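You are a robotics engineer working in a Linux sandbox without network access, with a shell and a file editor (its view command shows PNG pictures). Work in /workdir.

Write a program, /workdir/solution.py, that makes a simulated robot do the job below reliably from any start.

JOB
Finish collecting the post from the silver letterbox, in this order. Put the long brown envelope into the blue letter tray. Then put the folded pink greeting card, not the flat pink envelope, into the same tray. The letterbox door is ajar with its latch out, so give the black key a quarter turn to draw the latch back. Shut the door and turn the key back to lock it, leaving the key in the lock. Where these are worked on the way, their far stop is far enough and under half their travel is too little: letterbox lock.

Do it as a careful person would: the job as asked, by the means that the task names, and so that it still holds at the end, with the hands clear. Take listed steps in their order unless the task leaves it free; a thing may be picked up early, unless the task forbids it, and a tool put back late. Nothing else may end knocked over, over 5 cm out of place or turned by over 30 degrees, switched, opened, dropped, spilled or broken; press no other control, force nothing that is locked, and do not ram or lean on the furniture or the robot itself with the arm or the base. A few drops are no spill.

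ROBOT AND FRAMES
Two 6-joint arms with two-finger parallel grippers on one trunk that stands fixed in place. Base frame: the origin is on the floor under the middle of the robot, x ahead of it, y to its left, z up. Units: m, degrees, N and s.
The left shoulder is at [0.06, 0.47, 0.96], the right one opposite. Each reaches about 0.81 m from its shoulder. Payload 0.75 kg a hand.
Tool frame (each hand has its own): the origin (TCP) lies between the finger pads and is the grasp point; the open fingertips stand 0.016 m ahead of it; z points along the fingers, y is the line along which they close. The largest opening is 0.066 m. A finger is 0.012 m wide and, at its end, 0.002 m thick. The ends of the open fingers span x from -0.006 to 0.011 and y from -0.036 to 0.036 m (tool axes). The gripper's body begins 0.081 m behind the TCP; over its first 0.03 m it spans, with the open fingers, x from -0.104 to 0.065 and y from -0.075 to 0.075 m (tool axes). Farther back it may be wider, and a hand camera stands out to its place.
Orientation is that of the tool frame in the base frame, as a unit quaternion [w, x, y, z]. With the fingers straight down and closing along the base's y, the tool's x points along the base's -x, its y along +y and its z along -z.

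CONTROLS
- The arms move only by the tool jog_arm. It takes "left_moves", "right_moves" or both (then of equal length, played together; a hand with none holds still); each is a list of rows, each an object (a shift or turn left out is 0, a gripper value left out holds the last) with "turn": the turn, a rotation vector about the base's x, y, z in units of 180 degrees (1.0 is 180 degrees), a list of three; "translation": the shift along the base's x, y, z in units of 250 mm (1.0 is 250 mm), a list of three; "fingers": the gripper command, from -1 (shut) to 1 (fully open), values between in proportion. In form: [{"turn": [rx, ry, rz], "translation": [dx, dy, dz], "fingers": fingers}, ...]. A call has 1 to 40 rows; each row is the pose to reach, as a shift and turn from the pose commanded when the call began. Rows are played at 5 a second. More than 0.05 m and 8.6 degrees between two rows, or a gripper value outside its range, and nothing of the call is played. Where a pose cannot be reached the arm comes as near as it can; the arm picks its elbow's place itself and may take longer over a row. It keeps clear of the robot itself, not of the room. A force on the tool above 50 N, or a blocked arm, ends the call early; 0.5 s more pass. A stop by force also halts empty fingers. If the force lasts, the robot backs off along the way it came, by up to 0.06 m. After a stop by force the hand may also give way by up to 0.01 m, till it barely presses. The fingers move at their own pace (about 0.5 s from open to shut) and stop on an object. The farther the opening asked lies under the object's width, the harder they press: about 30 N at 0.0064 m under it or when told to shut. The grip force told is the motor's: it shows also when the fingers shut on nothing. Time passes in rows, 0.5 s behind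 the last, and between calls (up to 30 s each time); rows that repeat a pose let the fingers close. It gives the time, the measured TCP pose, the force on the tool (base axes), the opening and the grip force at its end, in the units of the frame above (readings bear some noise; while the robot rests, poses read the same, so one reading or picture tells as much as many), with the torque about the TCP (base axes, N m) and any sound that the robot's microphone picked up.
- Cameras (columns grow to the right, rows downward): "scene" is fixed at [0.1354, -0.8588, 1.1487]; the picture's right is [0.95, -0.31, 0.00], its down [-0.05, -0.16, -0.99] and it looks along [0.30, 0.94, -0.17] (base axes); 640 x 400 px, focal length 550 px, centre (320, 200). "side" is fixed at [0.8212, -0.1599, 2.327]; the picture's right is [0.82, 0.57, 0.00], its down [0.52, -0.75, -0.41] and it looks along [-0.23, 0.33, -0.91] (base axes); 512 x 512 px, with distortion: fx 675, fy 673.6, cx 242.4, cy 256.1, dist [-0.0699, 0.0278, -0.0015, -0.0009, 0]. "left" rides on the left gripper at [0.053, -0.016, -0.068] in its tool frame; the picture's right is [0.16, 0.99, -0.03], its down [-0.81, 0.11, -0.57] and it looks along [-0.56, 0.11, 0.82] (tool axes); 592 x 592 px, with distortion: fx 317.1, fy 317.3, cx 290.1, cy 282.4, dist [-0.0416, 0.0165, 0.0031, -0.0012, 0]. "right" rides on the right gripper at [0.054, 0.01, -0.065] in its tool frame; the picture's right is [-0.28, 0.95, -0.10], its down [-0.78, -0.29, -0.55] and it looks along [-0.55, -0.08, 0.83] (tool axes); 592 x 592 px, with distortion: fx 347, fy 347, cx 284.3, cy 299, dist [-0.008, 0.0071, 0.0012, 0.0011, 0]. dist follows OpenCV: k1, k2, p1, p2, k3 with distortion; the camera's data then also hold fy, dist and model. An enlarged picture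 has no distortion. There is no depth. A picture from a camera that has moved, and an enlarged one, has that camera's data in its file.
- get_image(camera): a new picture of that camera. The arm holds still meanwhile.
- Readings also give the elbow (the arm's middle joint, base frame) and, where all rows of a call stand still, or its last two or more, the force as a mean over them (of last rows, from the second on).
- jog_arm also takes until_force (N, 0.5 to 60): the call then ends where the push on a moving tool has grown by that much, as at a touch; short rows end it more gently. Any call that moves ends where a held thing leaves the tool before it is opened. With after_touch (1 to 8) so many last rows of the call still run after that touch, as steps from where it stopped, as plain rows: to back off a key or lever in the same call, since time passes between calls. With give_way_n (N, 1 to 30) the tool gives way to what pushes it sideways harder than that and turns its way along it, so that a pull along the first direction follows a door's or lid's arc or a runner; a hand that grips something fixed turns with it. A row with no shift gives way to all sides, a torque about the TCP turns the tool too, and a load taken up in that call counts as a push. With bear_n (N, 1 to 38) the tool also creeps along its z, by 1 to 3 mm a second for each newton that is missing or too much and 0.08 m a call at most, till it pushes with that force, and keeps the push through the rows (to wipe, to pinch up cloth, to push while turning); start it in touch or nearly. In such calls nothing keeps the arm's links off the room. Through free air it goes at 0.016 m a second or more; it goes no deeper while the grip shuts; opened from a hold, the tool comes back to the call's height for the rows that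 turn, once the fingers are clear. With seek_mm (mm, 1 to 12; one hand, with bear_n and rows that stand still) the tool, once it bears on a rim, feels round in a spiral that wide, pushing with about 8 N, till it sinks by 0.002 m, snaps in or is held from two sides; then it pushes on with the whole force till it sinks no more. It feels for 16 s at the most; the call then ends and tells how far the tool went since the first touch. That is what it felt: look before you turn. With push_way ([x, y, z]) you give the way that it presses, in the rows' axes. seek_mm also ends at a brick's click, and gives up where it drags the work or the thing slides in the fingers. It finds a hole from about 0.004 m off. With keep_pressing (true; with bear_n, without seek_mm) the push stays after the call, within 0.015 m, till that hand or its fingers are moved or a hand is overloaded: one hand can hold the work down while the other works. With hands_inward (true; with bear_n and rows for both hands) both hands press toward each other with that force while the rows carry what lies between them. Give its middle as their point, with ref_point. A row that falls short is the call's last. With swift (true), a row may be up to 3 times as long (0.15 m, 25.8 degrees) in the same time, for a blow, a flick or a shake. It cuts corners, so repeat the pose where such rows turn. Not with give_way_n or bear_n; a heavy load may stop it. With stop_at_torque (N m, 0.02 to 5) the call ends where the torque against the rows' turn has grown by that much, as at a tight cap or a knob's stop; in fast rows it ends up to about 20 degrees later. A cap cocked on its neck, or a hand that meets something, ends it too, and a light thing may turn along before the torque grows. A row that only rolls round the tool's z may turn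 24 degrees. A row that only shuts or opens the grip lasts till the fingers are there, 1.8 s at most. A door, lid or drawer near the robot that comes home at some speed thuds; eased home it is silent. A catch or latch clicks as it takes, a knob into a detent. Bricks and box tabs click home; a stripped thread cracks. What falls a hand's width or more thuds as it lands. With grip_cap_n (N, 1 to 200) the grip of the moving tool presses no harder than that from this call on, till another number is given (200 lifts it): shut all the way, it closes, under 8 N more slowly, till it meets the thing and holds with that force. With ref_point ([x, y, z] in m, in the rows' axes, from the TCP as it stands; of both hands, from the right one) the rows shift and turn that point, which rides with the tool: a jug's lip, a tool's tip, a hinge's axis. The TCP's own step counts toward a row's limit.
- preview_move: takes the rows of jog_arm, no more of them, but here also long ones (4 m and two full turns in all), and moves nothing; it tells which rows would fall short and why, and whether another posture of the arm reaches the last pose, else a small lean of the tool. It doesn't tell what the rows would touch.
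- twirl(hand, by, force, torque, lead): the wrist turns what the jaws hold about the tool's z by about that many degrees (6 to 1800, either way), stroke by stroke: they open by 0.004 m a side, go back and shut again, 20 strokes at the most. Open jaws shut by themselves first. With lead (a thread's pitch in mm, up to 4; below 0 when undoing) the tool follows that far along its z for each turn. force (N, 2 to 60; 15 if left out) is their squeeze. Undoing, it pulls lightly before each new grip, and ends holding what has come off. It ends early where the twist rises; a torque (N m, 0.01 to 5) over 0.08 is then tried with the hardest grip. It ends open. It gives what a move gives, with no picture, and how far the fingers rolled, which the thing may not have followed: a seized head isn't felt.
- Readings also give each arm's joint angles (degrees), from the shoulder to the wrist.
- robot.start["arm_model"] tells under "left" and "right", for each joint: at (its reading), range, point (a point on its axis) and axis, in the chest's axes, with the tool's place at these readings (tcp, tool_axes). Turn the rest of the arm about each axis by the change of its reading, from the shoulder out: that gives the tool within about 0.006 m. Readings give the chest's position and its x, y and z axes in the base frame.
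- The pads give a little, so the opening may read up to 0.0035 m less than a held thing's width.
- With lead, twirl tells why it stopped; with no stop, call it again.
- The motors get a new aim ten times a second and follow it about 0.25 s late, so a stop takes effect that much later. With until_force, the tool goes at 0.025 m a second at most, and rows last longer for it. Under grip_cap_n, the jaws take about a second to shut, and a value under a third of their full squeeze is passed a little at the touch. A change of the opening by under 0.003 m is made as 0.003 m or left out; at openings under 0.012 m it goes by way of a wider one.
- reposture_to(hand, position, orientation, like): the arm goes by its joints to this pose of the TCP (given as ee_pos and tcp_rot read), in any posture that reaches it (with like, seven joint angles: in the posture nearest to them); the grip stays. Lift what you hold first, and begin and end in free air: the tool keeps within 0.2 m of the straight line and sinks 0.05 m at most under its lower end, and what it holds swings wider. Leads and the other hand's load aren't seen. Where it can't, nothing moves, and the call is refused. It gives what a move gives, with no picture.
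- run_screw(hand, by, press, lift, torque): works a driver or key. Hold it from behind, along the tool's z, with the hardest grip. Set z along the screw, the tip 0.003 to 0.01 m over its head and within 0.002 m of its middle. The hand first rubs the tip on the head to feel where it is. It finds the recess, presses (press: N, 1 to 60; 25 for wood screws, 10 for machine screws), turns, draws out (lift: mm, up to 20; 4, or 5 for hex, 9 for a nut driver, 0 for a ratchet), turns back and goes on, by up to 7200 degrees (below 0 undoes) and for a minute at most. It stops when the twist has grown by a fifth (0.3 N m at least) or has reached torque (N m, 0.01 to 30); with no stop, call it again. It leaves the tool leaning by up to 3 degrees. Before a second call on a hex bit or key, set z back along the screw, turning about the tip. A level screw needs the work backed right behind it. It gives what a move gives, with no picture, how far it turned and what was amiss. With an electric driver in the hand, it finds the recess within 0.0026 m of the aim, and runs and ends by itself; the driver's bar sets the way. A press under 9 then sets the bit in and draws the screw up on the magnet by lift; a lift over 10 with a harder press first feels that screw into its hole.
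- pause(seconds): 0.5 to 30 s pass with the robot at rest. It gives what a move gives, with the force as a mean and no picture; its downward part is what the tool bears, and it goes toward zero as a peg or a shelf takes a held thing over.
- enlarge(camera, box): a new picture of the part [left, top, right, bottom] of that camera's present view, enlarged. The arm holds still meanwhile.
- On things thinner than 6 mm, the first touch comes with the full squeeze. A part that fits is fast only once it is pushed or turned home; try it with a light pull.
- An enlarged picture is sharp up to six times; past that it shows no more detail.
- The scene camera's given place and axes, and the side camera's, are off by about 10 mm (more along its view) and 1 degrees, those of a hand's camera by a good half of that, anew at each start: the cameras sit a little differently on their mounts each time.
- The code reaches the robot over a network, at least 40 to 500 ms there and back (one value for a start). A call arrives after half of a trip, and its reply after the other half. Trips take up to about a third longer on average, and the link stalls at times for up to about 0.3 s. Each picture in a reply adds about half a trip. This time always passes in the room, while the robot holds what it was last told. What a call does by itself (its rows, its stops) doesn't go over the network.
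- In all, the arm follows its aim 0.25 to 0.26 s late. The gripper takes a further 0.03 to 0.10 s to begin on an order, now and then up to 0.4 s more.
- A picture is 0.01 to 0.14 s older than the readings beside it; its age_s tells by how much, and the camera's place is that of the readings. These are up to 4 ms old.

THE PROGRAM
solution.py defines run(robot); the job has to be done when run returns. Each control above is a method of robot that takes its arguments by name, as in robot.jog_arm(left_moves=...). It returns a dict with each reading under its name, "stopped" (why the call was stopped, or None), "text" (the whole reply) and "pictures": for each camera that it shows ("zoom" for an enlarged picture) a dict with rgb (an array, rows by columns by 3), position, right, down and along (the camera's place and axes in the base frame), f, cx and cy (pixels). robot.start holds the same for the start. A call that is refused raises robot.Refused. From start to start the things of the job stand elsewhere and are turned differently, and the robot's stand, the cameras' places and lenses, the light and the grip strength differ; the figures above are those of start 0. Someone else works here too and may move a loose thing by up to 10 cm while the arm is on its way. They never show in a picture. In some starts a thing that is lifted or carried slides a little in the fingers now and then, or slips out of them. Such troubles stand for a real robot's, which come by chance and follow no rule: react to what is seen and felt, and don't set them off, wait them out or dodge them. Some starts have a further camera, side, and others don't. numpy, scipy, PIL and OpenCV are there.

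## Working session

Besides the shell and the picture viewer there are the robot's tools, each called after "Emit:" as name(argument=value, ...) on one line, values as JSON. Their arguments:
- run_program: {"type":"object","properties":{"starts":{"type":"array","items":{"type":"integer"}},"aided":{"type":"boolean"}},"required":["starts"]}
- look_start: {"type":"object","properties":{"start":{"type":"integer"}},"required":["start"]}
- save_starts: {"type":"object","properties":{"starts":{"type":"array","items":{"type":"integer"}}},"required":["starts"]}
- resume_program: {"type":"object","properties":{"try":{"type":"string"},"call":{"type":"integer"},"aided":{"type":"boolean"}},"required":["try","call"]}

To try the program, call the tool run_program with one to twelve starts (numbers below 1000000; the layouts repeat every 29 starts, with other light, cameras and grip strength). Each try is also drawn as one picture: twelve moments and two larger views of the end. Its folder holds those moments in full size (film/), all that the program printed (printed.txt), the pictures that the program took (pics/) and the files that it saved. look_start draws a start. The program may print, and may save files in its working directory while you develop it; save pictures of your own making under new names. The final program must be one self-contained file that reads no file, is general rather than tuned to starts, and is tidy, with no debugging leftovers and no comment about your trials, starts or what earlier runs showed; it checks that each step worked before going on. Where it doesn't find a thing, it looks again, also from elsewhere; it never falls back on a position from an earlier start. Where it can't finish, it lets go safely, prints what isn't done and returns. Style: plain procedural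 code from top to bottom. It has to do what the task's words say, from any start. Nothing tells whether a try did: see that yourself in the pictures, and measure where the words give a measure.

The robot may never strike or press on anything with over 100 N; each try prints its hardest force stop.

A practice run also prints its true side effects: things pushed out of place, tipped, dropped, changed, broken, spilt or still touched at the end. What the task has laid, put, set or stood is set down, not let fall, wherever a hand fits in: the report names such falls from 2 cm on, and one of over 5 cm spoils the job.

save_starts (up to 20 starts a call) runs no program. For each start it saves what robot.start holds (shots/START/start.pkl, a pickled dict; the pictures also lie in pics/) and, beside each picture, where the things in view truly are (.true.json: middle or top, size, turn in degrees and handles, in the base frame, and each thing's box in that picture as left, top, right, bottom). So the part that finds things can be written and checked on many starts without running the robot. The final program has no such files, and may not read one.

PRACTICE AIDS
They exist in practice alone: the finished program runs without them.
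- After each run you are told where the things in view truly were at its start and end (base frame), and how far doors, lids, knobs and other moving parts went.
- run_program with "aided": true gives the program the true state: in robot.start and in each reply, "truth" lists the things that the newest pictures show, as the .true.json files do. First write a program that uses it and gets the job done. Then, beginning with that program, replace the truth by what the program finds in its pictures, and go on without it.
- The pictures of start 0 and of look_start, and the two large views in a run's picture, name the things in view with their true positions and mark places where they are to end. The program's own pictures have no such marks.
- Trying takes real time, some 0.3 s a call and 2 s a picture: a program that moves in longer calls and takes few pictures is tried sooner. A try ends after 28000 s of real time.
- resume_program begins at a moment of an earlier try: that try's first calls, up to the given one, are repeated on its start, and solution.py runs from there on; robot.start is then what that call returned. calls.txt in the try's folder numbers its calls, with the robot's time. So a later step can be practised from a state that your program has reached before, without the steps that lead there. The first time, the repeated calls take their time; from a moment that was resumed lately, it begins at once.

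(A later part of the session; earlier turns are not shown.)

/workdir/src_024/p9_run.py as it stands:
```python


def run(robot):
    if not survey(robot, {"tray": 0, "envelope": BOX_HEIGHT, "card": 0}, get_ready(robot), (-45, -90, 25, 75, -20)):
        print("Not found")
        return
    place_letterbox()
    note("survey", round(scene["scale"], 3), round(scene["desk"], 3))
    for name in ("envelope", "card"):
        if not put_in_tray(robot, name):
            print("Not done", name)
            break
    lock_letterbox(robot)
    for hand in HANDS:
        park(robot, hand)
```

```bash
cd /workdir && cat src/p4_things.py src/p5_plan.py
```

```text
# ---------------------------------------------------------------- envelope, tray and card

# Middle of the hue, its range to either side, and the least saturation.
COLOURS = {"envelope": (36, 9, 0.33), "tray": (223, 16, 0.27),
           "card": (342, 17, 0.24), "fallen card": (342, 17, 0.24)}


def parts_of(name):
    return [scene["scale"] * part for part in SHAPES[name]]


def true_colours(view):
    """Hue, saturation and value, with the cast of light and camera taken out."""
    if "hsv" not in view:
        greys = view["smooth"][::4, ::4].reshape(-1, 3) + 1
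        greys = greys[greys.sum(axis=1) >= np.median(greys.sum(axis=1))]
        greys, white = greys / greys.mean(axis=1, keepdims=True), np.ones(3)
        for limit in (0.35, 0.15):
            tint = np.ptp(greys / white, axis=1)
            white = np.median(greys[tint <= max(limit, np.percentile(tint, 5))], axis=0)
        view["hsv"] = cv2.cvtColor(np.float32(view["smooth"] / white), cv2.COLOR_RGB2HSV)
    return np.moveaxis(view["hsv"], 2, 0)


def colour_mask(view, name, shaded=False):
    hue, saturation, value = true_colours(view)
    middle, spread, least = COLOURS[name]
    mask = (np.abs(wrap(hue - middle)) < spread) & (saturation > least) & (saturation * value > 5)
    if name == "envelope" and not shaded:
        mask &= value > 0.8 * np.percentile(value, 75)
    mask = cv2.morphologyEx(np.uint8(mask & ~view["blind"]), cv2.MORPH_OPEN, np.ones((3, 3)))
    return cv2.morphologyEx(mask, cv2.MORPH_CLOSE, np.ones((5, 5)))


def patches(view, mask):
    """The largest patches of a mask, each as its middle and its free edge pixels."""
    contours = cv2.findContours(mask, cv2.RETR_EXTERNAL, cv2.CHAIN_APPROX_NONE)[0]
    found = []
    for contour in sorted(contours, key=cv2.contourArea, reverse=True)[:3]:
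        moments = cv2.moments(contour)
        if moments["m00"] < 80:
            break
        rim = contour[:, 0].astype(float)
        along = np.roll(rim, -3, axis=0) - np.roll(rim, 3, axis=0)
        across = (along[:, ::-1] * [-1, 1] / (np.hypot(*along.T)[:, None] + 1e-9))[:, None]
        lines = rim[:, None] + np.arange(-1.5, 2.6, 0.25)[:, None] * across
        contrast = sample(view["smooth"], lines + across) - sample(view["smooth"], lines - across)
        edge = lines[range(len(rim)), np.linalg.norm(contrast, axis=2).argmax(axis=1)]
        edge = edge[sample(view["blind"], lines + across, 1.0).max(axis=1) == 0]
        if len(edge) > 30:
            found.append((np.array([moments["m10"], moments["m01"]]) / moments["m00"], edge))
    return found


def match_outline(view, name, pose, edge):
    """Pair a hundred or so edge pixels with the nearest points on a thing's outline."""
    points, normals = outline(view, pose, parts_of(name), 2 + len(edge) / 150)
    pixels = edge[::len(edge) // 120 + 1]
    nearest = cdist(pixels, project(view, apply(pose, points))).argmin(axis=1)
    return points[nearest], pixels, normals[nearest]


def outline_support(view, name, pose, edge, tolerance):
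    """The share of a thing's outline that is in view, and how well it agrees with the edge there."""
    points, _ = outline(view, pose, parts_of(name), tolerance)
    pixels = project(view, apply(pose, points))
    visible = sample(view["blind"], pixels[None], 1.0)[0] == 0
    near = cdist(pixels[visible], edge[::2]) < tolerance
    return visible.mean(), near.any(axis=1).sum() / (visible.sum() + 1) * np.sqrt(near.any(axis=0).mean())


def fit_shape(view, name, edge, poses, prior, coarse):
    """Fit a thing's shape to edge pixels from several poses and return the best as a sighting."""
    size = np.ptp(edge, axis=0).max()
    fine = 1 + size / 300
    for knees, keep in ((coarse, 4), ((0.04, 0.03, 0.02, 0.01, 0, 0), 1)):
        for knee in np.maximum(np.array(knees) * size, 0.7 * fine):
            poses = [fit_pose(view, match_outline(view, name, pose, edge), pose, knee, 3 * knee, prior, 2)
                     for pose in poses]
        found = []
        for pose in poses:
            seen, agreement = outline_support(view, name, pose, edge, max(knee / 2, 2 * fine))
            agreement -= 0.01 * np.sum(((pose[:3, 3] - prior[0]) / prior[1]) ** 2)
            found.append({"pose": pose, "agreement": agreement, "score": agreement * seen**0.3})
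        found.sort(key=lambda each: -each["score"])
        poses = [each["pose"] for each in found[:keep]]
    return dict(found[0], view=view, name=name, match=match_outline(view, name, poses[0], edge))


def sightings(view, name, height, doubt, shaded=False):
    """Fit a thing's shape to each patch of its colour; it stands at height, give or take doubt."""
    middle_height = np.vstack(parts_of(name))[:, 2].mean()
    yaws = range(0, 180, 45) if name == "envelope" else range(0, 360, 45 if name == "tray" else 30)
    found = []
    for middle, edge in patches(view, colour_mask(view, name, shaded)):
        eye, ray = view["pose"][:3, 3], rays(view, middle)[0]
        depth = (height + middle_height - eye[2]) / min(ray[2], -1e-3)
        place = eye + ray * np.clip(depth, 0.08, 1.7) - [0, 0, middle_height]
        found.append(fit_shape(view, name, edge, [shift(*place) @ turn(Z, yaw) for yaw in yaws],
                               ([*place[:2], height], [1, 1, doubt]), (0.2, 0.1, 0.06)))
    return found


def track(view, name, pose):
    """The sighting of a thing close to where it is expected, or None."""
    mask = colour_mask(view, name, shaded=True)
    labels = cv2.connectedComponents(mask)[1]
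    mask = mask * np.isin(labels, labels[grow(silhouette(view, pose, parts_of(name)), 10)])
    edges = [edge for _, edge in patches(view, mask)]
    if not edges:
        return None
    seeds = [shift(*offset) @ pose for offset in 0.02 * np.vstack([np.zeros(3), np.eye(3), -np.eye(3)])]
    return fit_shape(view, name, np.vstack(edges), seeds, (pose[:3, 3], 0.025), (0.08, 0.06))


def consensus(found):
    """The sightings, best first, that agree on the place which has the most support."""
    def agree(a, b):
        reach = sum(np.linalg.norm(each["pose"][:3, 3] - each["view"]["pose"][:3, 3]) for each in (a, b))
        return a["name"] == b["name"] and np.linalg.norm(a["pose"][:3, 3] - b["pose"][:3, 3]) < 0.04 + 0.08 * reach

    found = [a for a in found if a["score"] > 0.55
             and min(np.linalg.norm(a["pose"][:3, 3] - SHOULDER[hand]) for hand in HANDS) < 1.0]
    groups = [[b for b in found if agree(a, b)] for a in found]
    group = max(groups, key=lambda group: sum(b["score"] ** 2 for b in group), default=[])
    return sorted(group, key=lambda a: -a["score"] - 0.1 * sum(
        b["score"] * (a["pose"][:3, 0] @ b["pose"][:3, 0] > 0.95) for b in group))


# ---------------------------------------------------------------- planning

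# Balls (x, y, z, radius) that cover the wrist and the gripper's body, in the tool frame.
GRIPPER_BALLS = np.array(
    [(0, 0, -0.2, 0.036), (0, 0, -0.16, 0.034), (0, 0, -0.118, 0.038), (-0.083, 0, -0.103, 0.032),
     (0.05, 0, -0.074, 0.022), (-0.004, 0.036, -0.06, 0.024), (-0.004, -0.036, -0.06, 0.024)]
    + [(x, y, -0.09, 0.016) for x in (-0.021, 0.021) for y in (-0.063, 0.063)])
FOREARM_BALLS = np.array([(0, 0, z, 0.032) for z in np.linspace(0, 0.25, 6)])
FINGER_BALLS = np.array([(0.002, y, z, radius) for y in (-0.024, 0.024) for z, radius in ((0.011, 0.006), (-0.02, 0.014))])
TIP_BALL = (0, 0, 0, 0.035)
JOINT_COMFORT = np.array([15, 12, 28, 25, 18, 20])
RELAY_COST, PUSH_COST, IMPOSSIBLE = 3.0, 1.5, 100.0
KEY_DEPTH = 0.01  # the middle of the pinched bow lies this far ahead of the TCP
KEY_READY = 0.04  # from this far back the hand has its last look at the key


def block(pose, low, high):
    return pose @ shift(*np.add(low, high) / 2), np.subtract(high, low) / 2


def obstacles(hand, door=None, without=()):
    """Blocks that the arm has to keep clear of, but for the things named."""
    size = scene["scale"]
    blocks = {"robot": [block(np.eye(4), (-0.24, -0.6, 0.775), (0.18, 0.6, 0.833)),
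                        block(np.eye(4), (-0.26, -0.07, 0.8), (-0.12, 0.07, 1.6)),
                        block(shift(*SHOULDER[hand]), (-0.075, -0.075, -0.13), (0.075, 0.075, 0.03)),
                        block(shift(*SHOULDER[OTHER[hand]]), (-0.15, -0.1, -0.13), (0.3, 0.1, 0.55))],
              "desk": [block(shift(z=scene["desk"]), (-2, -2, -1), (2, 2, 0))]}
    if "box" in scene:
        blocks["box"] = [block(scene["box"], -size * BOX_HALF, size * BOX_HALF),
                         block(scene["door"] if door is None else door, *size * DOOR_EXTENT)]
        blocks["wall"] = [block(scene["box"], (0.25, -2, -1), (1, 2, 2))]
    for name in SHAPES.keys() & scene.keys():
        parts = parts_of(name) if name == "tray" else [np.vstack(parts_of(name))]
        blocks[name] = [block(scene[name], part.min(axis=0), part.max(axis=0)) for part in parts]
    return [each for name, group in blocks.items() if name not in without for each in group]


def gaps(poses, balls, blocks):
    """For each pose, the least distance between the balls that it carries and the blocks."""
    points = balls[:, :3] @ np.swapaxes(poses[..., :3, :3], -1, -2) + poses[..., None, :3, 3]
    least = np.full(poses.shape[:-2], 1.0)
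    for pose, half in blocks:
        beyond = np.abs(apply(inverse(pose), points)) - half
        distance = np.linalg.norm(np.maximum(beyond, 0), axis=-1) + np.minimum(beyond.max(axis=-1), 0)
        least = np.minimum(least, (distance - balls[:, 3]).min(axis=-1))
    return least


def arm_gaps(hand, joints, blocks):
    _, forearm, tool = link_poses(hand, joints)
    return np.minimum(gaps(forearm, FOREARM_BALLS, blocks), gaps(tool, GRIPPER_BALLS, blocks))


def strain(margin, comfortable):
    """A cost that is nil for a comfortable margin and rises steeply once none is left."""
    lack = np.maximum(0, 1 - margin / comfortable)
    return lack**2 + IMPOSSIBLE * lack * (lack > 1)


def rate(hand, poses, blocks, extra=0.0):
    """Costs and joint angles for sequences of tool poses; lack of room in or around the arm costs."""
    joints = np.array([joints_for(hand, poses, bend) for bend in (1, -1)])
    margins = np.minimum(joints - JOINT_LOW, JOINT_HIGH - joints).min(axis=2)
    jumps = np.abs(np.diff(joints, axis=2)).max(axis=(2, 3), initial=0)
    costs = extra + strain(margins, JOINT_COMFORT).sum(axis=2) + strain(110 - jumps, 60)
    costs += strain(np.abs(joints[..., 4]).min(axis=2) - 8, 22)
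    able = joints[costs < IMPOSSIBLE]
    back_of_desk = [block(scene["box"], (0.03, -1, -1), (1, 1, 0.07))]
    costs[costs < IMPOSSIBLE] += (3 * strain(arm_gaps(hand, able, blocks).min(axis=1), 0.05)
                                  + np.clip(0.5 - arm_gaps(hand, able, back_of_desk).min(axis=1) / 0.12, 0, 1))
    return costs.min(axis=0), joints[costs.argmin(axis=0), range(len(poses))]


def route(hand, goal, load, without):
    """The shortest way to a posture that stays high and clear; load is balls in the hand."""
    start, routes, detours = arms[hand]["joints"], [], []
    for part, shoulder, elbow in itertools.product((0, 0.3), (0, -12, -25, -40, -60), (0, -20, -45, 20)):
        vias = np.array([[1 - part, part], [part, 1 - part]]) @ [start, goal] + [0, shoulder, elbow, 0, 0, 0]
        routes.append([start, *np.clip(vias, JOINT_LOW, JOINT_HIGH), goal])
        detours.append(np.hypot(shoulder, elbow) * (1 - part) / 150)
    routes = np.array(routes)
    joints = np.concatenate([np.linspace(routes[:, i], routes[:, i + 1], 15, axis=1) for i in range(3)], axis=1)
    tools, costs = tool_pose(hand, joints), np.array(detours)
    balls = np.array([TIP_BALL, *load])
    low_air = [block(shift(z=scene["desk"]), (-2, -2, -1), (2, 2, 0.2))]
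    for blocks, weight in ((obstacles(hand, without=without), 10), (low_air, 0.3)):
        gap = np.minimum(arm_gaps(hand, joints, blocks), gaps(tools, balls, blocks))
        lack = np.maximum(0, 1 - gap / 0.08) ** 2
        costs += weight * (lack.max(axis=1) + lack.mean(axis=1))
    return routes[costs.argmin(), 1:]


def travel(robot, hand, goal, load=(), without=(), opening=None):
    """Go to a posture, planning anew if the arm halts on the way. Returns whether it arrived."""
    for _ in range(3):
        if follow(robot, hand, route(hand, goal, load, without), 0.02 if len(load) else 0.035, opening):
            return True
        if arms[hand]["slipped"]:
            break
    return False


def viewpoint(view, points, posture, load=(), without=(), eye=None):
    """A posture near the given one from which a hand, screened as in its view, sees the points."""
    hand = view["camera"]
    blocks = obstacles(hand, without=without)
    free = cv2.distanceTransform(np.pad(np.uint8(~view["screened"]), 1), cv2.DIST_L2, 3)
    best, chance = posture, np.random.default_rng(0)
    for spread in (30, 30, 20, 10, 5):
        joints = np.clip([best, *chance.normal(best, spread, (800, 6))], JOINT_LOW + 5, JOINT_HIGH - 5)
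        tools = tool_pose(hand, joints)
        back = view["tool"] @ inverse(tools)
        pixels = project(view, points @ np.swapaxes(back[:, :3, :3], 1, 2) + back[:, None, :3, 3])
        room = np.minimum(arm_gaps(hand, joints, blocks), gaps(tools, np.array([TIP_BALL, *load]), blocks))
        costs = np.linalg.norm(joints - posture, axis=1) / 200 - 3 * np.minimum(sample(free, pixels) / 35, 1).mean(axis=1)
        costs += strain(room - 0.02, 0.04) + strain(np.sign(posture[4]) * joints[:, 4] - 12, 15)
        if eye is not None:
            costs += np.linalg.norm((tools @ mounts[hand])[:, :3, 3] - eye, axis=1) ** 2 / 0.02
        best = joints[costs.argmin()]
    return best


def pinch(yaw, pitch, roll):
    """Tool pose that has the pads at the origin."""
    return pointing(yaw, pitch, roll) @ shift(*-PADS)


def sheet_size(name):
    sizes = {"envelope": (ENVELOPE_LENGTH, ENVELOPE_WIDTH), "card": (CARD_HEIGHT, CARD_WIDTH),
             "fallen card": (CARD_WIDTH, CARD_HEIGHT)}
    return scene["scale"] * np.array(sizes[name])


# A grip consists of the tool poses, in the thing's frame, for looking, getting ready, pinching and
# lifting; the held edge in the tool frame (x runs along the sheet, z is up once it lies); and a cost.

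def edge_grips(name):
    """Ways to take the envelope by an end that juts out, or the fallen card by its raised edge."""
    length, width = sheet_size(name)
    if name == "envelope":
        edges, tilts = turn(Z, [-90, 90]) @ shift(-length / 2), [4]
    else:
        edges, tilts = [shift(-length / 2) @ turn(Y, -2 * CARD_SPREAD) @ shift(length) @ turn(Z, 180)], [4, 20, 35]
    for edge, tilt, yaw, roll in itertools.product(edges, tilts, range(-120, 121, 15), (-90, 90)):
        hold = edge @ shift(0.014, (0.016 - width / 2) * np.clip(yaw / 75, -1, 1)) @ turn(Z, yaw)
        grasp = hold @ pinch(0, tilt, roll)
        poses = [hold @ pinch(0, 32, roll) @ shift(z=-0.1), grasp @ shift(z=-0.045), grasp,
                 shift(z=0.07) @ grasp @ shift(z=-0.02)]
        yield poses, inverse(hold @ pinch(0, 0, roll)) @ edge, (yaw / 90) ** 2 + (tilt / 25) ** 2


def card_grips():
    """Ways to take the card by the free upper corner of one leaf."""
    length, width = sheet_size("card")
    fold = shift(-width * np.cos(np.radians(CARD_SPREAD)) / 2, 0, length)
    for side, lean, tilt, roll in itertools.product((-1, 1), (-25, 0, 25, 50), (0, -15, 15), (-90, 90)):
        upper, lower = (fold @ turn(Z, leaf * CARD_SPREAD) @ shift(width / 2) @ turn(Z, 90 * side) @ turn(Y, 90)
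                        for leaf in (side, -side))
        hold = upper @ shift(0.018, side * (0.021 - width / 2)) @ turn(Z, side * lean)
        grasp = hold @ pinch(0, tilt, roll)
        poses = [shift(z=0.03) @ grasp @ shift(z=-0.11), grasp @ shift(z=-0.055), grasp, shift(z=0.1) @ grasp]
        yield poses, inverse(hold @ pinch(0, 0, roll)) @ lower, (lean / 90) ** 2 + 0.4 * (lean < 0) + abs(tilt) / 15


def grips_for(name):
    """The poses, held edges and costs of all grips on a thing, as three arrays."""
    grips = card_grips() if name == "card" else edge_grips(name)
    return [np.array(column) for column in zip(*grips)]


def load_balls(name, sheet):
    """Balls that cover a held thing, in the tool frame."""
    length, width = sheet_size(name)
    points = [(x * length, y * width, 0) for x in (0, 0.5, 1) for y in (-0.5, 0.5)]
    return np.c_[apply(sheet, points), np.full(len(points), 0.01)]


def rate_grips(hand, name, poses, extra):
    blocks = obstacles(hand, without=(name,))
    room = gaps(poses[:, 2], FINGER_BALLS, blocks)
    return rate(hand, poses, blocks, extra + strain(room, 0.01))


def plan_laying(hand, name, grip):
    """The best way to lay a held thing in the tray, far edge first."""
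    length, width = sheet_size(name)
    sheet = grips_for(name)[1][grip]
    x, y, yaw, bend, back = np.transpose(list(itertools.product(
        np.linspace(-0.06, 0.06, 5), (-0.03, 0, 0.03), range(0, 360, 15), (0, 0.5, 1), (0, 0.1))))
    places = shift(x, y, 0.004) @ turn(Z, yaw)
    reach = np.abs(places[:, :2, 3]) + np.abs(places[:, :2, :2]) @ [length / 2, width / 2]
    room = (scene["scale"] * np.array([TRAY_LENGTH, TRAY_WIDTH]) / 2 - reach).min(axis=1) - 0.01
    places, bend, back, room = (each[room > 0] for each in (places, bend, back, room))
    far = scene["tray"] @ places @ shift(length / 2)
    hanging = shift(-back, 0, 0.12) @ turn(Y, 40 + 200 * back) @ shift(-length)
    lying = shift((0.1 * bend - 0.94) * length, 0, 0.012 + (0.19 + 0.1 * bend) * length) @ turn(Y, 36 + 34 * bend)
    if name == "fallen card":  # it doesn't bend between its fold and its edge
        lying = turn(Y, 34 + 24 * bend) @ shift(-length)
    poses = np.stack([far @ hanging, far @ turn(Y, 40) @ shift(-length), far @ lying], axis=1) @ inverse(sheet)
    around = obstacles(hand, without=(name, "tray", "desk"))
    descent = np.linspace(poses[:, 0], poses[:, 1], 4, axis=1)
    extra = 2 * strain(room, 0.04) + (bend - 0.4) ** 2 + 3 * back
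    extra += strain(gaps(descent, load_balls(name, sheet), around).min(axis=1), 0.04)
    costs, joints = rate(hand, poses, obstacles(hand, without=(name,)), extra)
    best = costs.argmin()
    return {"cost": costs[best], "poses": poses[best], "joints": joints[best]}


def relay_places(name):
    """Where a thing can be set down again: the envelope on the letterbox, the card on the desk."""
    if name == "envelope":
        x, y, yaw = np.transpose(list(itertools.product((-0.03, -0.015), (-0.05, 0, 0.05), range(-60, 61, 15))))
        return scene["box"] @ shift(x, y, scene["scale"] * BOX_HALF[2]) @ turn(Z, yaw)
    x, y, yaw = np.transpose(list(itertools.product(
        (-0.37, -0.31, -0.25), np.linspace(-0.25, 0.25, 9), range(0, 360, 30))))
    places = scene["box"] @ shift(*scene["scale"] * np.array([x, y, 0 * x - BOX_HALF[2]])) @ turn(Z, yaw)
    balls = np.array([(0, 0, height, 0.09) for height in (0.03, 0.1)])
    return places[gaps(places, balls, obstacles("left", without=(name, "desk"))) > 0]


def plan_relay(hand, name, grip):
    """The best way to set a held thing down where the other hand can take it on to the tray."""
    poses, _, costs = grips_for(name)
    places = relay_places(name)
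    setting, joints = rate_grips(hand, name, places[:, None] @ poses[grip], 3 * costs[grip])
    near = np.argsort(setting)[:60]
    taking, _ = rate_grips(OTHER[hand], name, (places[near, None, None] @ poses).reshape(-1, 4, 4, 4),
                           np.tile(costs, len(near)))
    totals = setting[near, None] + taking.reshape(len(near), -1)
    total, onward = cheapest(totals.min(axis=0), lambda grip: plan_laying(OTHER[hand], name, grip)["cost"])
    best = near[totals[:, onward].argmin()]
    return {"cost": RELAY_COST + total, "place": places[best], "joints": joints[best]}


def cheapest(costs, further_cost, most=20):
    """The least sum of a known cost and a further one that is slow to find, with its index."""
    best = (np.inf, 0)
    for index in np.argsort(costs)[:most]:
        if costs[index] > min(best[0] - 0.3, IMPOSSIBLE):
            break
        best = min(best, (costs[index] + further_cost(index), index))
    return best


def plan_picking(name):
    """The hand and grip that best take a thing and can then bring it to the tray."""
    poses, _, extra = grips_for(name)
    plans = []
    for plan_next, most in ((plan_laying, 12), (plan_relay, 2)):
        for hand in HANDS:
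            costs, joints = rate_grips(hand, name, scene[name] @ poses, extra)
            total, grip = cheapest(costs, lambda grip: plan_next(hand, name, grip)["cost"], most)
            plans.append({"cost": total, "hand": hand, "grip": grip, "joints": joints[grip]})
        best = min(plans, key=lambda plan: plan["cost"])
        if best["cost"] < RELAY_COST + 1:
            break
    return best


def swung(door, degrees):
    """The door's pose after it has been swung towards shut."""
    hinge = scene["scale"] * DOOR_HINGE
    return door @ shift(*hinge) @ turn(Z, degrees) @ shift(*-hinge)


def key_pose(door, twist, lean, back=0.0):
    """Tool pose on the key's bow. lean is along the bow and across it, each with the bow level and upright."""
    along, across = (np.interp(twist, (0, 90), ends) for ends in lean)
    bow = door @ shift(*scene["scale"] * KEY_BOW) @ turn(X, twist)
    return bow @ pointing(along, across, -90) @ shift(z=-KEY_DEPTH - back)


def best_of_hands(poses, blocks_for, extra):
    """The hand that best follows one of several sequences of poses, with the index of that one."""
    plans = []
    for hand in HANDS:
        costs, joints = rate(hand, np.array(poses), blocks_for(hand), np.array(extra))
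        plans.append({"cost": costs.min(), "hand": hand, "index": costs.argmin(), "joints": joints[costs.argmin()]})
    return min(plans, key=lambda plan: plan["cost"])


def plan_stroke(door, swing, twist, goal):
    """The best way to take the key as it stands, swing the door by it and turn it to or towards a goal."""
    options, poses, extra = [], [], []
    for along, slip, level, upright, short in itertools.product(
            (0, -6, 6, -12, 12, -20, 20), (0, -10, 10), (0, 6), (0, -6, 6), (0, 20, 45, 75)):
        lean, reach = ((along, along + slip), (level, upright)), goal - np.sign(goal - twist) * short
        if abs(goal - twist) - short >= 25:
            options.append({"lean": lean, "reach": reach})
            ready = key_pose(door, twist, lean, KEY_READY)
            poses.append([shift(z=0.05) @ ready, ready]
                         + [key_pose(swung(door, swing), each, lean) for each in np.linspace(twist, reach, 5)])
            extra.append(np.sum(np.square([along / 25, slip / 9, level / 20, upright / 9, short / 33])))
    plan = best_of_hands(poses, lambda hand: obstacles(hand, swung(door, swing)), extra)
    return dict(plan, **options[plan["index"]])


def plan_push(door, swing):
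    """The best way to swing the door by pushing it with the fingertips."""
    angles = np.array(list(itertools.product((-30, 0, 30), (10, 25, 40, 55), (-90, 0, 90, 180))))
    grips = shift(*scene["scale"] * PUSH_SPOT) @ pinch(*angles.T)
    poses = [[door @ shift(-0.05, 0, 0.03) @ grip, door @ shift(-0.03) @ grip, swung(door, swing) @ grip] for grip in grips]
    plan = best_of_hands(poses, lambda hand: obstacles(hand, swung(door, swing)), np.sum(angles[:, :2] ** 2, axis=1) / 2000)
    return dict(plan, grip=grips[plan["index"]])
```

```bash
cd /workdir && cat src/p6_post.py src/p7_lock.py src/p9_run.py
```

```text
# ---------------------------------------------------------------- finding things

open_views = {}  # a view from each hand with its fingers wide open


def lookout(hand, inward=0):
    """Posture with the hand high up and looking down, turned that far towards the other arm."""
    waist = turn(Z, -inward if hand == "left" else inward)
    return joints_for(hand, shift(*SHOULDER[hand]) @ waist @ shift(0.25, 0, 0.28) @ pointing(0, 82, 0), 1)


def park(robot, hand):
    if np.abs(arms[hand]["joints"] - lookout(hand)).max() > 5:
        travel(robot, hand, lookout(hand))


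def fixed_views(robot):
    return [take_view(robot, camera) for camera in robot.start["pictures"] if camera not in HANDS]


def get_ready(robot):
    """Raise both arms and calibrate their cameras. Returns the views taken on the way."""
    take_readings(robot.start)
    believe(belief["mean"])
    views = []
    for hand in HANDS:
        views.append(make_view(robot.start["pictures"][hand], hand))
        reset_aim(robot, hand)
        for inward in (50, 0):
            raised = np.r_[arms[hand]["joints"][0], lookout(hand)[1:]]
            follow(robot, hand, [raised, lookout(hand, inward)], opening=FULL_OPENING)
            views.append(take_view(robot, hand))
        calibrate_mount(views[-3:])
        open_views[hand] = views[-1]
    return views + fixed_views(robot)


def view_of_place(robot, place, aside=0.0):
    """A view down on a place from the nearer hand."""
    hand = min(HANDS, key=lambda hand: np.linalg.norm(place - SHOULDER[hand]))
    facing = shift(*place) @ turn(Z, heading(place - SHOULDER[hand]))
    ring = apply(facing, 0.17 * turn(Z, range(0, 360, 30))[:, :3, 0])
    posture = np.r_[heading(facing[:, 0]), lookout(hand)[1:]]
    eye = apply(facing, [-0.1, aside, 1.27 - place[2]])
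    park(robot, OTHER[hand])
    travel(robot, hand, viewpoint(open_views[hand], ring, posture, eye=eye), opening=FULL_OPENING)
    return take_view(robot, hand)


def find(robot, names, views, place=None):
    """Find a thing that has one of several shapes: in the views, near a place, or all around.

    Returns the name of its shape, or None.
    """
    doubt = max(0.015, np.sqrt(belief["covariance"][1, 1]))
    sweep = list(itertools.product((50, 0, -45, -90, 80), HANDS))
    found, visited = [], []
    for _ in range(16):
        for view, name in itertools.product(views, names):
            place_view(view)
            found += sightings(view, name, scene["desk"] + scene["scale"] * LEVELS.get(name, 0), doubt)
        group = consensus(found)
        note("group", [(each["name"][0], each["view"]["camera"][:2], round(each["score"], 2)) for each in group])
        if len(group) > 1 and group[0]["score"] > 0.82:
            break
        place = group[0]["pose"][:3, 3] if group else place
        visits = 3 if place is None else sum(np.linalg.norm(place - each) < 0.15 for each in visited)
        if visits < (3 if group else 1):
            visited.append(place)
            views = [view_of_place(robot, place, (0, 0.2, -0.2)[visits])]
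        elif sweep:
            inward, hand = sweep.pop(0)
            travel(robot, hand, lookout(hand, inward), opening=FULL_OPENING)
            views = [take_view(robot, hand)]
        else:
            break
    for name in names:
        scene.pop(name, None)
    if not group:
        return None
    name = group[0]["name"]
    suppose(name, group[0]["pose"])
    for each in group:
        alike = track(each["view"], name, shift(*each["pose"][:3, 3]) @ turn(Z, heading(scene[name][:, 0])))
        if alike and alike["score"] > 0.85 * group[0]["score"]:
            learn(alike)
    return name


def place_letterbox():
    """Guess where the letterbox and its door are from the envelope that lies on it."""
    flipped = 180 * (scene["envelope"][0, 0] < 0)
    scene["box"] = scene["envelope"] @ turn(Z, flipped) @ shift(*scene["scale"] * BOX_UNDER_ENVELOPE)
    shut = scene["box"] @ shift(*scene["scale"] * (BOX_HINGE - DOOR_HINGE))
    suppose("door", swung(shut, -AJAR))


def blank_out(view, name):
    """The view with whatever has a thing's colour counted as hiding what is behind it."""
    hidden = grow(colour_mask(view, name, shaded=True), 5)
    return dict(view, screened=view["screened"] | hidden, blind=view["blind"] | hidden)


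def observe(view, name):
    """Learn a thing's place from a view, be it where it was expected or not. Returns if it is seen."""
    tracked = track(view, name, scene[name])
    note("track", name, tracked and (round(tracked["agreement"], 2), round(tracked["score"], 2), six(scene[name], tracked["pose"])))
    if tracked and tracked["agreement"] > 0.6 and learn(tracked):
        return True
    found = sightings(view, name, scene[name][2, 3], 0.015, shaded=True) + [tracked] * bool(tracked)
    best = max(found, key=lambda each: each["score"], default=None)
    note("look", name, best and (round(best["score"], 2), six(scene[name], best["pose"])))
    if best is None or best["score"] < 0.78:
        return False
    suppose(name, best["pose"])
    return learn(best)


def landmarks(name):
    """Points along a thing's edges."""
    edges = [np.linspace(part, np.roll(part, 1, axis=0), 3, endpoint=False) for part in parts_of(name)]
    return apply(scene[name], np.concatenate(edges, axis=1).reshape(-1, 3))


def near(pose, other, distance, degrees):
    move, spin = difference(pose, other)
    return np.linalg.norm(move) < distance and np.linalg.norm(spin) < degrees


# ---------------------------------------------------------------- the post

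def shows_at_pads(view, name, tool):
    """Whether a thing's colour shows just ahead of the fingertips of a tool pose."""
    ahead = silhouette(view, tool, [box_corners((-0.03, -0.015, 0.005), (0.02, 0.015, 0.08))])
    note("shows", int(colour_mask(view, name, shaded=True)[ahead].sum()))
    return colour_mask(view, name, shaded=True)[ahead].sum() > 200


def pick(robot, name, plan):
    """Look at a thing from ever closer, pinch it and lift it. Returns whether it is held."""
    hand, expected, poses = plan["hand"], scene[name], grips_for(name)[0][plan["grip"]]
    park(robot, OTHER[hand])
    overview = viewpoint(open_views[hand], landmarks(name), plan["joints"][0])
    if not (travel(robot, hand, overview, opening=FULL_OPENING)
            and observe(take_view(robot, hand), name) and near(scene[name], expected, 0.03, 15)
            and follow(robot, hand, straight_path(hand, plan["joints"][0], scene[name] @ poses[0])[-1:])):
        return False
    view = take_view(robot, hand)
    if not ((observe(view, name) or shows_at_pads(view, name, scene[name] @ poses[2]))
            and near(scene[name], expected, 0.04, 20)):
        return False
    look, ready, pinching, lifted = scene[name] @ poses
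    if glide(robot, hand, ready, opening=0.042) and settle(robot, hand, ready, 0.004):
        settle(robot, hand, pinching, 0.003)
        set_opening(robot, hand, 0.0)
        if glide(robot, hand, lifted) and shows_at_pads(take_view(robot, hand), name, arms[hand]["pose"]):
            return True
        if arms[hand]["slipped"]:
            return False
        glide(robot, hand, shift(z=0.004) @ pinching, 0.008)
        set_opening(robot, hand, 0.03)
    glide(robot, hand, [ready, look])
    return False


def set_down(robot, hand, name, grip, place):
    """Set a held thing down as it stood before, but at that place."""
    poses, sheets, _ = grips_for(name)
    look, ready, pinching, _ = shift(z=0.005) @ place @ poses[grip]
    above = rate_grips(hand, name, place @ poses[[grip]], 0.0)[1][0, 3]
    if travel(robot, hand, above, load_balls(name, sheets[grip]), (name,)):
        settle(robot, hand, shift(z=0.025) @ pinching, 0.004)
        if not arms[hand]["slipped"]:
            glide(robot, hand, pinching, 0.006)
            set_opening(robot, hand, 0.03)
            glide(robot, hand, [ready, look])


def deliver(robot, name, hand, grip):
    """Lay a held thing in the tray, or else set it down for the other hand. Returns whether it was laid."""
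    load = load_balls(name, grips_for(name)[1][grip])
    sure = False
    for _ in range(5):
        plan, expected = plan_laying(hand, name, grip), scene["tray"]
        note("lay", round(plan["cost"], 1))
        relay = plan_relay(hand, name, grip) if plan["cost"] > RELAY_COST + 1 else plan
        if relay["cost"] < min(plan["cost"] - 1, IMPOSSIBLE):
            set_down(robot, hand, name, grip, relay["place"])
            return False
        if plan["cost"] >= IMPOSSIBLE or not travel(robot, hand, plan["joints"][0], load, (name,)):
            break
        view = blank_out(take_view(robot, hand), name)
        if observe(blank_out(view, "envelope"), "tray") or sure:
            if near(scene["tray"], expected, 0.02, 6):
                return lay(robot, hand, scene["tray"] @ inverse(expected) @ plan["poses"])
        elif travel(robot, hand, viewpoint(view, landmarks("tray"), plan["joints"][0], load, (name,)), load, (name,)):
            observe(blank_out(take_view(robot, hand), name), "tray")
            sure = True
        else:
            break
    if not arms[hand]["slipped"]:
        set_down(robot, hand, name, grip, scene[name])
    return False


def lay(robot, hand, poses):
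    """Lower a held thing into the tray, let go and rise again. Returns whether it was let go there."""
    hover, _, lying = poses
    for way in (poses, lying):
        if glide(robot, hand, way) or arms[hand]["slipped"]:
            break
    set_opening(robot, hand, 0.04)
    clear = arms[hand]["pose"] @ shift(z=-0.04)
    glide(robot, hand, [clear, shift(z=0.08) @ clear, hover])
    return True


def lies_in_tray(robot, name):
    """Whether a thing's colour is seen to lie within the tray."""
    for aside in (0, 0.15):
        view = view_of_place(robot, scene["tray"][:3, 3], aside)
        observe(view, "tray")
        place_view(view)
        tray = grow(silhouette(view, scene["tray"], [np.vstack(parts_of("tray"))]), 8) & ~view["blind"]
        floor = silhouette(view, scene["tray"], parts_of("tray")[-1:])
        labels = cv2.connectedComponents(colour_mask(view, name, shaded=True))[1]
        patch = (labels > 0) & np.isin(labels, labels[floor])
        note("in tray", round(patch[tray].mean(), 2), round((patch & tray).sum() / (patch.sum() + 1), 2))
        if (patch & tray).sum() > max(0.03 * tray.sum(), 0.7 * patch.sum()):
            return True
    return False


def put_in_tray(robot, names):
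    """Bring a thing, in whichever of its shapes it is found, into the tray. Returns whether it is there."""
    name = next(name for name in names if name in scene)
    for _ in range(7):
        plan, place = plan_picking(name), scene[name][:3, 3]
        note("pick", name, plan["hand"], plan["grip"], round(plan["cost"], 1))
        if plan["cost"] < IMPOSSIBLE and pick(robot, name, plan):
            laid = deliver(robot, name, plan["hand"], plan["grip"])
            place = np.r_[arms[plan["hand"]]["pose"][:2, 3], place[2]]
            del scene[name]
            if laid and lies_in_tray(robot, name):
                return True
        name = find(robot, names, [view_of_place(robot, place, -0.1)] + fixed_views(robot), place)
        if name is None or near(shift(*scene[name][:3, 3]), shift(*scene["tray"][:3, 3]), 0.14, 1):
            return lies_in_tray(robot, names[0])
    return False


# ---------------------------------------------------------------- the lock

LATCH_OUT, LATCH_IN = 0, 90  # the lock's two stops
KEY_PLAY, MOST_PRY = 17, 38
key = {"twist": LATCH_OUT, "drawn": 0.0, "skew": 0}  # a key that is drawn out of the lock may stand askew


def ajar():
    return wrap(heading(scene["box"][:, 0]) - heading(scene["door"][:, 0]))


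def box_behind(door, angle):
    """The box's pose if its door stands ajar by that angle."""
    return door @ shift(*scene["scale"] * DOOR_HINGE) @ turn(Z, angle) @ shift(*-scene["scale"] * BOX_HINGE)


def expect_door(door, angle):
    suppose("door", door)
    scene["box"] = box_behind(scene["door"], angle)


def observe_door(view):
    """Learn the door's place from a view. Returns its pose as that view shows it, or None."""
    angle = ajar()
    for swing in (0, 12, -12, -24):
        door, match, quality = find_door(view, swung(scene["door"], swing))
        note("door", round(quality, 2), six(scene["door"], door))
        if quality > 0.7:
            expect_door(door, angle)
            learn({"view": view, "name": "door", "match": match, "pose": door})
            place_view(view)
            return find_door(view, scene["door"])[0]
    return None


def observe_box(view, door):
    """Learn the box's heading: that along which the lines on its top run."""
    light = np.log(view["smooth"].mean(axis=2) + 15)
    hidden = np.float32(view["blind"] | grow(silhouette(view, door, [scene["scale"] * box_corners(*DOOR_EXTENT)]), 3))
    x, y = np.meshgrid(np.arange(-0.1, 0.07, 0.001), np.linspace(-0.08, 0.08, 50))
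    top = scene["scale"] * np.stack([x, y, 0 * x + BOX_HALF[2]], axis=-1)
    angles, scores = np.arange(-6, 60, 0.5), []
    for angle in angles:
        pixels = project(view, apply(box_behind(door, angle), top))
        slopes = np.clip(np.gradient(sample(light, pixels), axis=1), -0.08, 0.08) * (sample(hidden, pixels, 1.0) == 0)
        scores.append(np.sum(slopes.mean(axis=0) ** 2))
    note("BOX", angles[np.argmax(scores)], "%.1f" % (max(scores) / np.median(scores)), state())
    scene["box"] = box_behind(scene["door"], angles[np.argmax(scores)])


def unseated(drawn, skew):
    """Where a key that is drawn out stands, in the door's frame."""
    return turn(Z, skew) @ shift(-drawn)


def observe_key(view, door, states):
    """Learn from its dark bow which of the states (twist, drawn, skew) the key is in."""
    rim = BOW_RADIUS * turn(Z, range(0, 360, 20))[:, :3, 0]
    bow = scene["scale"] * (KEY_BOW + np.vstack([rim + [0, 0, side * BOW_THICKNESS / 2] for side in (-1, 1)]))
    middle = apply(door, bow.mean(axis=0))
    zoom = 3000 * np.linalg.norm(middle - view["pose"][:3, 3]) / view["lens"][0, 0]
    warp = np.diag([zoom, zoom, 1])
    warp[:2, 2] = 80 - zoom * project(view, middle)
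    dark = cv2.warpAffine(-np.log(view["smooth"].max(axis=2) + 15), warp[:2], (160, 160), borderMode=cv2.BORDER_REPLICATE)
    crop = dict(view, lens=warp @ view["lens"], rgb=dark)
    scores = {}
    for twist, drawn, skew in states:
        shape = np.float32(silhouette(crop, door @ unseated(drawn, skew) @ turn(X, twist), [bow]))[3:-3, 3:-3]
        shape -= cv2.GaussianBlur(shape, (0, 0), 6)
        scores[twist, drawn, skew] = cv2.matchTemplate(dark, shape, cv2.TM_CCORR).max() / (np.linalg.norm(shape) + 1e-6)
    key["twist"], key["drawn"], key["skew"] = max(scores, key=scores.get)
    note("KEY", key["twist"], round(1000 * key["drawn"]), key["skew"], round(max(scores.values())), state())


def look_at_letterbox(robot, plan):
    """Look down on the letterbox with the hand of a plan. Returns whether it was found."""
    hand = plan["hand"]
    park(robot, OTHER[hand])
    corners = apply(scene["box"], scene["scale"] * box_corners((-0.09, -0.09, -0.07), (0.03, 0.09, 0.14)))
    for eye in ((-0.27, 0, 0.27), (-0.35, -0.08, 0.33)):
        posture = viewpoint(open_views[hand], corners, plan["joints"][0], eye=apply(scene["box"], eye))
        travel(robot, hand, posture, opening=FULL_OPENING)
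        view = take_view(robot, hand)
        door = observe_door(view)
        if door is not None:
            observe_box(view, door)
            loose = itertools.product([key["twist"]], (0.007, 0.01, 0.013), range(-12, 13, 4))
            observe_key(view, door, [(key["twist"], 0, 0), (key["twist"], 0.002, 0), *loose])
            return True
    return False


def look_at_key(robot, hand):
    """Look at door and key from close by. Returns the door's pose as seen, or None."""
    view = take_view(robot, hand)
    door = observe_door(view)
    if door is not None:
        observe_key(view, door, [(twist, key["drawn"], key["skew"]) for twist in range(-30, 121, 3)])
    return door


def push_door(robot, plan, angle):
    """Push the door with the fingertips until it stands ajar by that angle."""
    hand, pushed = plan["hand"], swung(scene["door"], ajar() - angle)
    before = scene["door"] @ shift(-0.03) @ plan["grip"]
    note("push", hand, round(plan["cost"], 1), plan["index"])
    if travel(robot, hand, plan["joints"][0], opening=0.0) and settle(robot, hand, before, 0.004):
        glide(robot, hand, pushed @ plan["grip"], 0.004)
        expect_door(pushed, angle)
        glide(robot, hand, before, 0.006)


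def pry_angle(hand, thickness):
    """How far the hand is twisted against the bow, by how far the bow has pried the fingers open."""
    angles = np.radians(np.arange(50))
    widths = 0.0093 * np.tan(angles) + thickness / np.cos(angles)
    return np.interp(arms[hand]["opening"], widths, np.degrees(angles))


def twist_key(robot, plan, door, stop):
    """Turn the pinched key until the lock is felt at a stop, then ease off. Returns whether it got there."""
    hand, twist, way = plan["hand"], key["twist"], np.sign(plan["reach"] - key["twist"])
    thickness, pry = arms[hand]["opening"], 0
    lack = way * (stop - twist) + KEY_PLAY  # what the lock still has to turn
    while lack > -5 and pry < MOST_PRY and way * (plan["reach"] - twist) > 1:
        step = min(np.clip(min(lack - 4, MOST_PRY - pry), 5, 24), way * (plan["reach"] - twist))
        key["twist"] = twist = twist + way * step
        if not glide(robot, hand, key_pose(door, twist, plan["lean"]), 0.004):
            return False
        pry = pry_angle(hand, thickness)
        before, lack = lack, way * (stop - twist) + KEY_PLAY + pry
        note("t%.0f w%.1f" % (twist, arms[hand]["opening"] * 1000), state())
        if lack < 4 and before - lack < step / 3:
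            break
    key["twist"] = stop - way * (lack if lack > 4 else 0.5)
    glide(robot, hand, key_pose(door, key["twist"], plan["lean"]), 0.004)
    return lack < 4


def stroke(robot, plan, door, angle, stop):
    """Pinch the key, swing the door by it to an angle, turn it and let go. Returns if it met the stop."""
    hand, lean, turned = plan["hand"], plan["lean"], False
    set_opening(robot, hand, 0.035)
    if settle(robot, hand, key_pose(door @ unseated(key["drawn"], key["skew"]), key["twist"], lean), 0.001):
        set_opening(robot, hand, 0.0)
        note("held", arms[hand]["opening"])
        if 0.002 < arms[hand]["opening"] < 0.008:
            straight = door @ shift(-key["drawn"])
            door = shift(z=0.0005) @ swung(door, max(0, ajar() - angle))
            expect_door(door, np.clip(angle, 0, ajar()))
            if glide(robot, hand, [key_pose(each, key["twist"], lean) for each in (straight, door)], 0.004):
                turned = twist_key(robot, plan, door, stop)
        if arms[hand]["opening"] > 0.002:
            let_go(robot, hand, 0.025)
    glide(robot, hand, arms[hand]["pose"] @ shift(z=-KEY_READY), 0.006)
    set_opening(robot, hand, FULL_OPENING)
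    return turned


def plan_turning(angle, stop):
    """The next move towards having the door at an angle and the lock at a stop: a stroke or a push."""
    door, swing = scene["door"], max(0, ajar() - angle)
    goal = stop + np.sign(stop - 45) * (KEY_PLAY + MOST_PRY)
    plan = plan_stroke(door, swing, key["twist"], goal)
    note("stroke", plan["hand"], plan["lean"], plan["reach"], round(plan["cost"], 1), "ajar", round(ajar(), 1))
    if swing > 5 and plan["cost"] > PUSH_COST + plan_stroke(swung(door, swing), 0, key["twist"], goal)["cost"]:
        return plan_push(door, swing)
    return plan


def turn_key(robot, angle, stop, tries=8):
    """Bring the door to an angle and turn the key to a stop. Returns whether it is seen to stand there."""
    for _ in range(tries):
        if not look_at_letterbox(robot, plan_turning(angle, stop)):
            return False
        plan = plan_turning(angle, stop)
        hand, planned = plan["hand"], key["twist"]
        if plan["cost"] >= IMPOSSIBLE:
            return False
        park(robot, OTHER[hand])
        if "grip" in plan:
            push_door(robot, plan, max(angle - 2, 0))
        elif travel(robot, hand, plan["joints"][0], opening=FULL_OPENING):
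            settle(robot, hand, key_pose(scene["door"], planned, plan["lean"], KEY_READY), 0.003)
            door = look_at_key(robot, hand)
            if door is not None and abs(key["twist"] - planned) < 20:
                turned = stroke(robot, plan, door, angle, stop)
                if look_at_key(robot, hand) is not None and turned and abs(key["twist"] - stop) < 13:
                    return True
    return False


def lock_letterbox(robot):
    """Draw the latch back, shut the door and lock it. Returns whether it is seen shut with the key in."""
    for _ in range(2):
        if not (turn_key(robot, 12, LATCH_IN) and turn_key(robot, -1.5, LATCH_OUT)
                and look_at_letterbox(robot, plan_turning(0, LATCH_OUT))):
            return False
        if ajar() < 4:
            if key["drawn"] > 0.005:
                turn_key(robot, 0, LATCH_OUT, tries=1)
            return True
    return False


# ---------------------------------------------------------------- the job

def do_job(robot):
    """Work through the steps in their order. Returns what isn't done, or None."""
    views = get_ready(robot)
    if not find(robot, ["envelope"], views):
        return "the brown envelope wasn't found, so nothing was begun"
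    place_letterbox()
    if not (find(robot, ["card"], views) and find(robot, ["tray"], views)):
        return "the card or the tray wasn't found, so nothing was begun"
    place_letterbox()
    note("survey", round(scene["scale"], 3), round(scene["desk"], 3))
    if not put_in_tray(robot, ["envelope"]):
        return "the envelope and the card aren't in the tray, and the letterbox isn't locked"
    if not put_in_tray(robot, ["card", "fallen card"]):
        return "the card isn't in the tray, and the letterbox isn't locked"
    if not lock_letterbox(robot):
        return "the letterbox isn't seen to be shut and locked with its key in"
    return None


def run(robot):
    undone = do_job(robot)
    for hand in HANDS:
        park(robot, hand)
    if undone:
        print("Not done:", undone)
```

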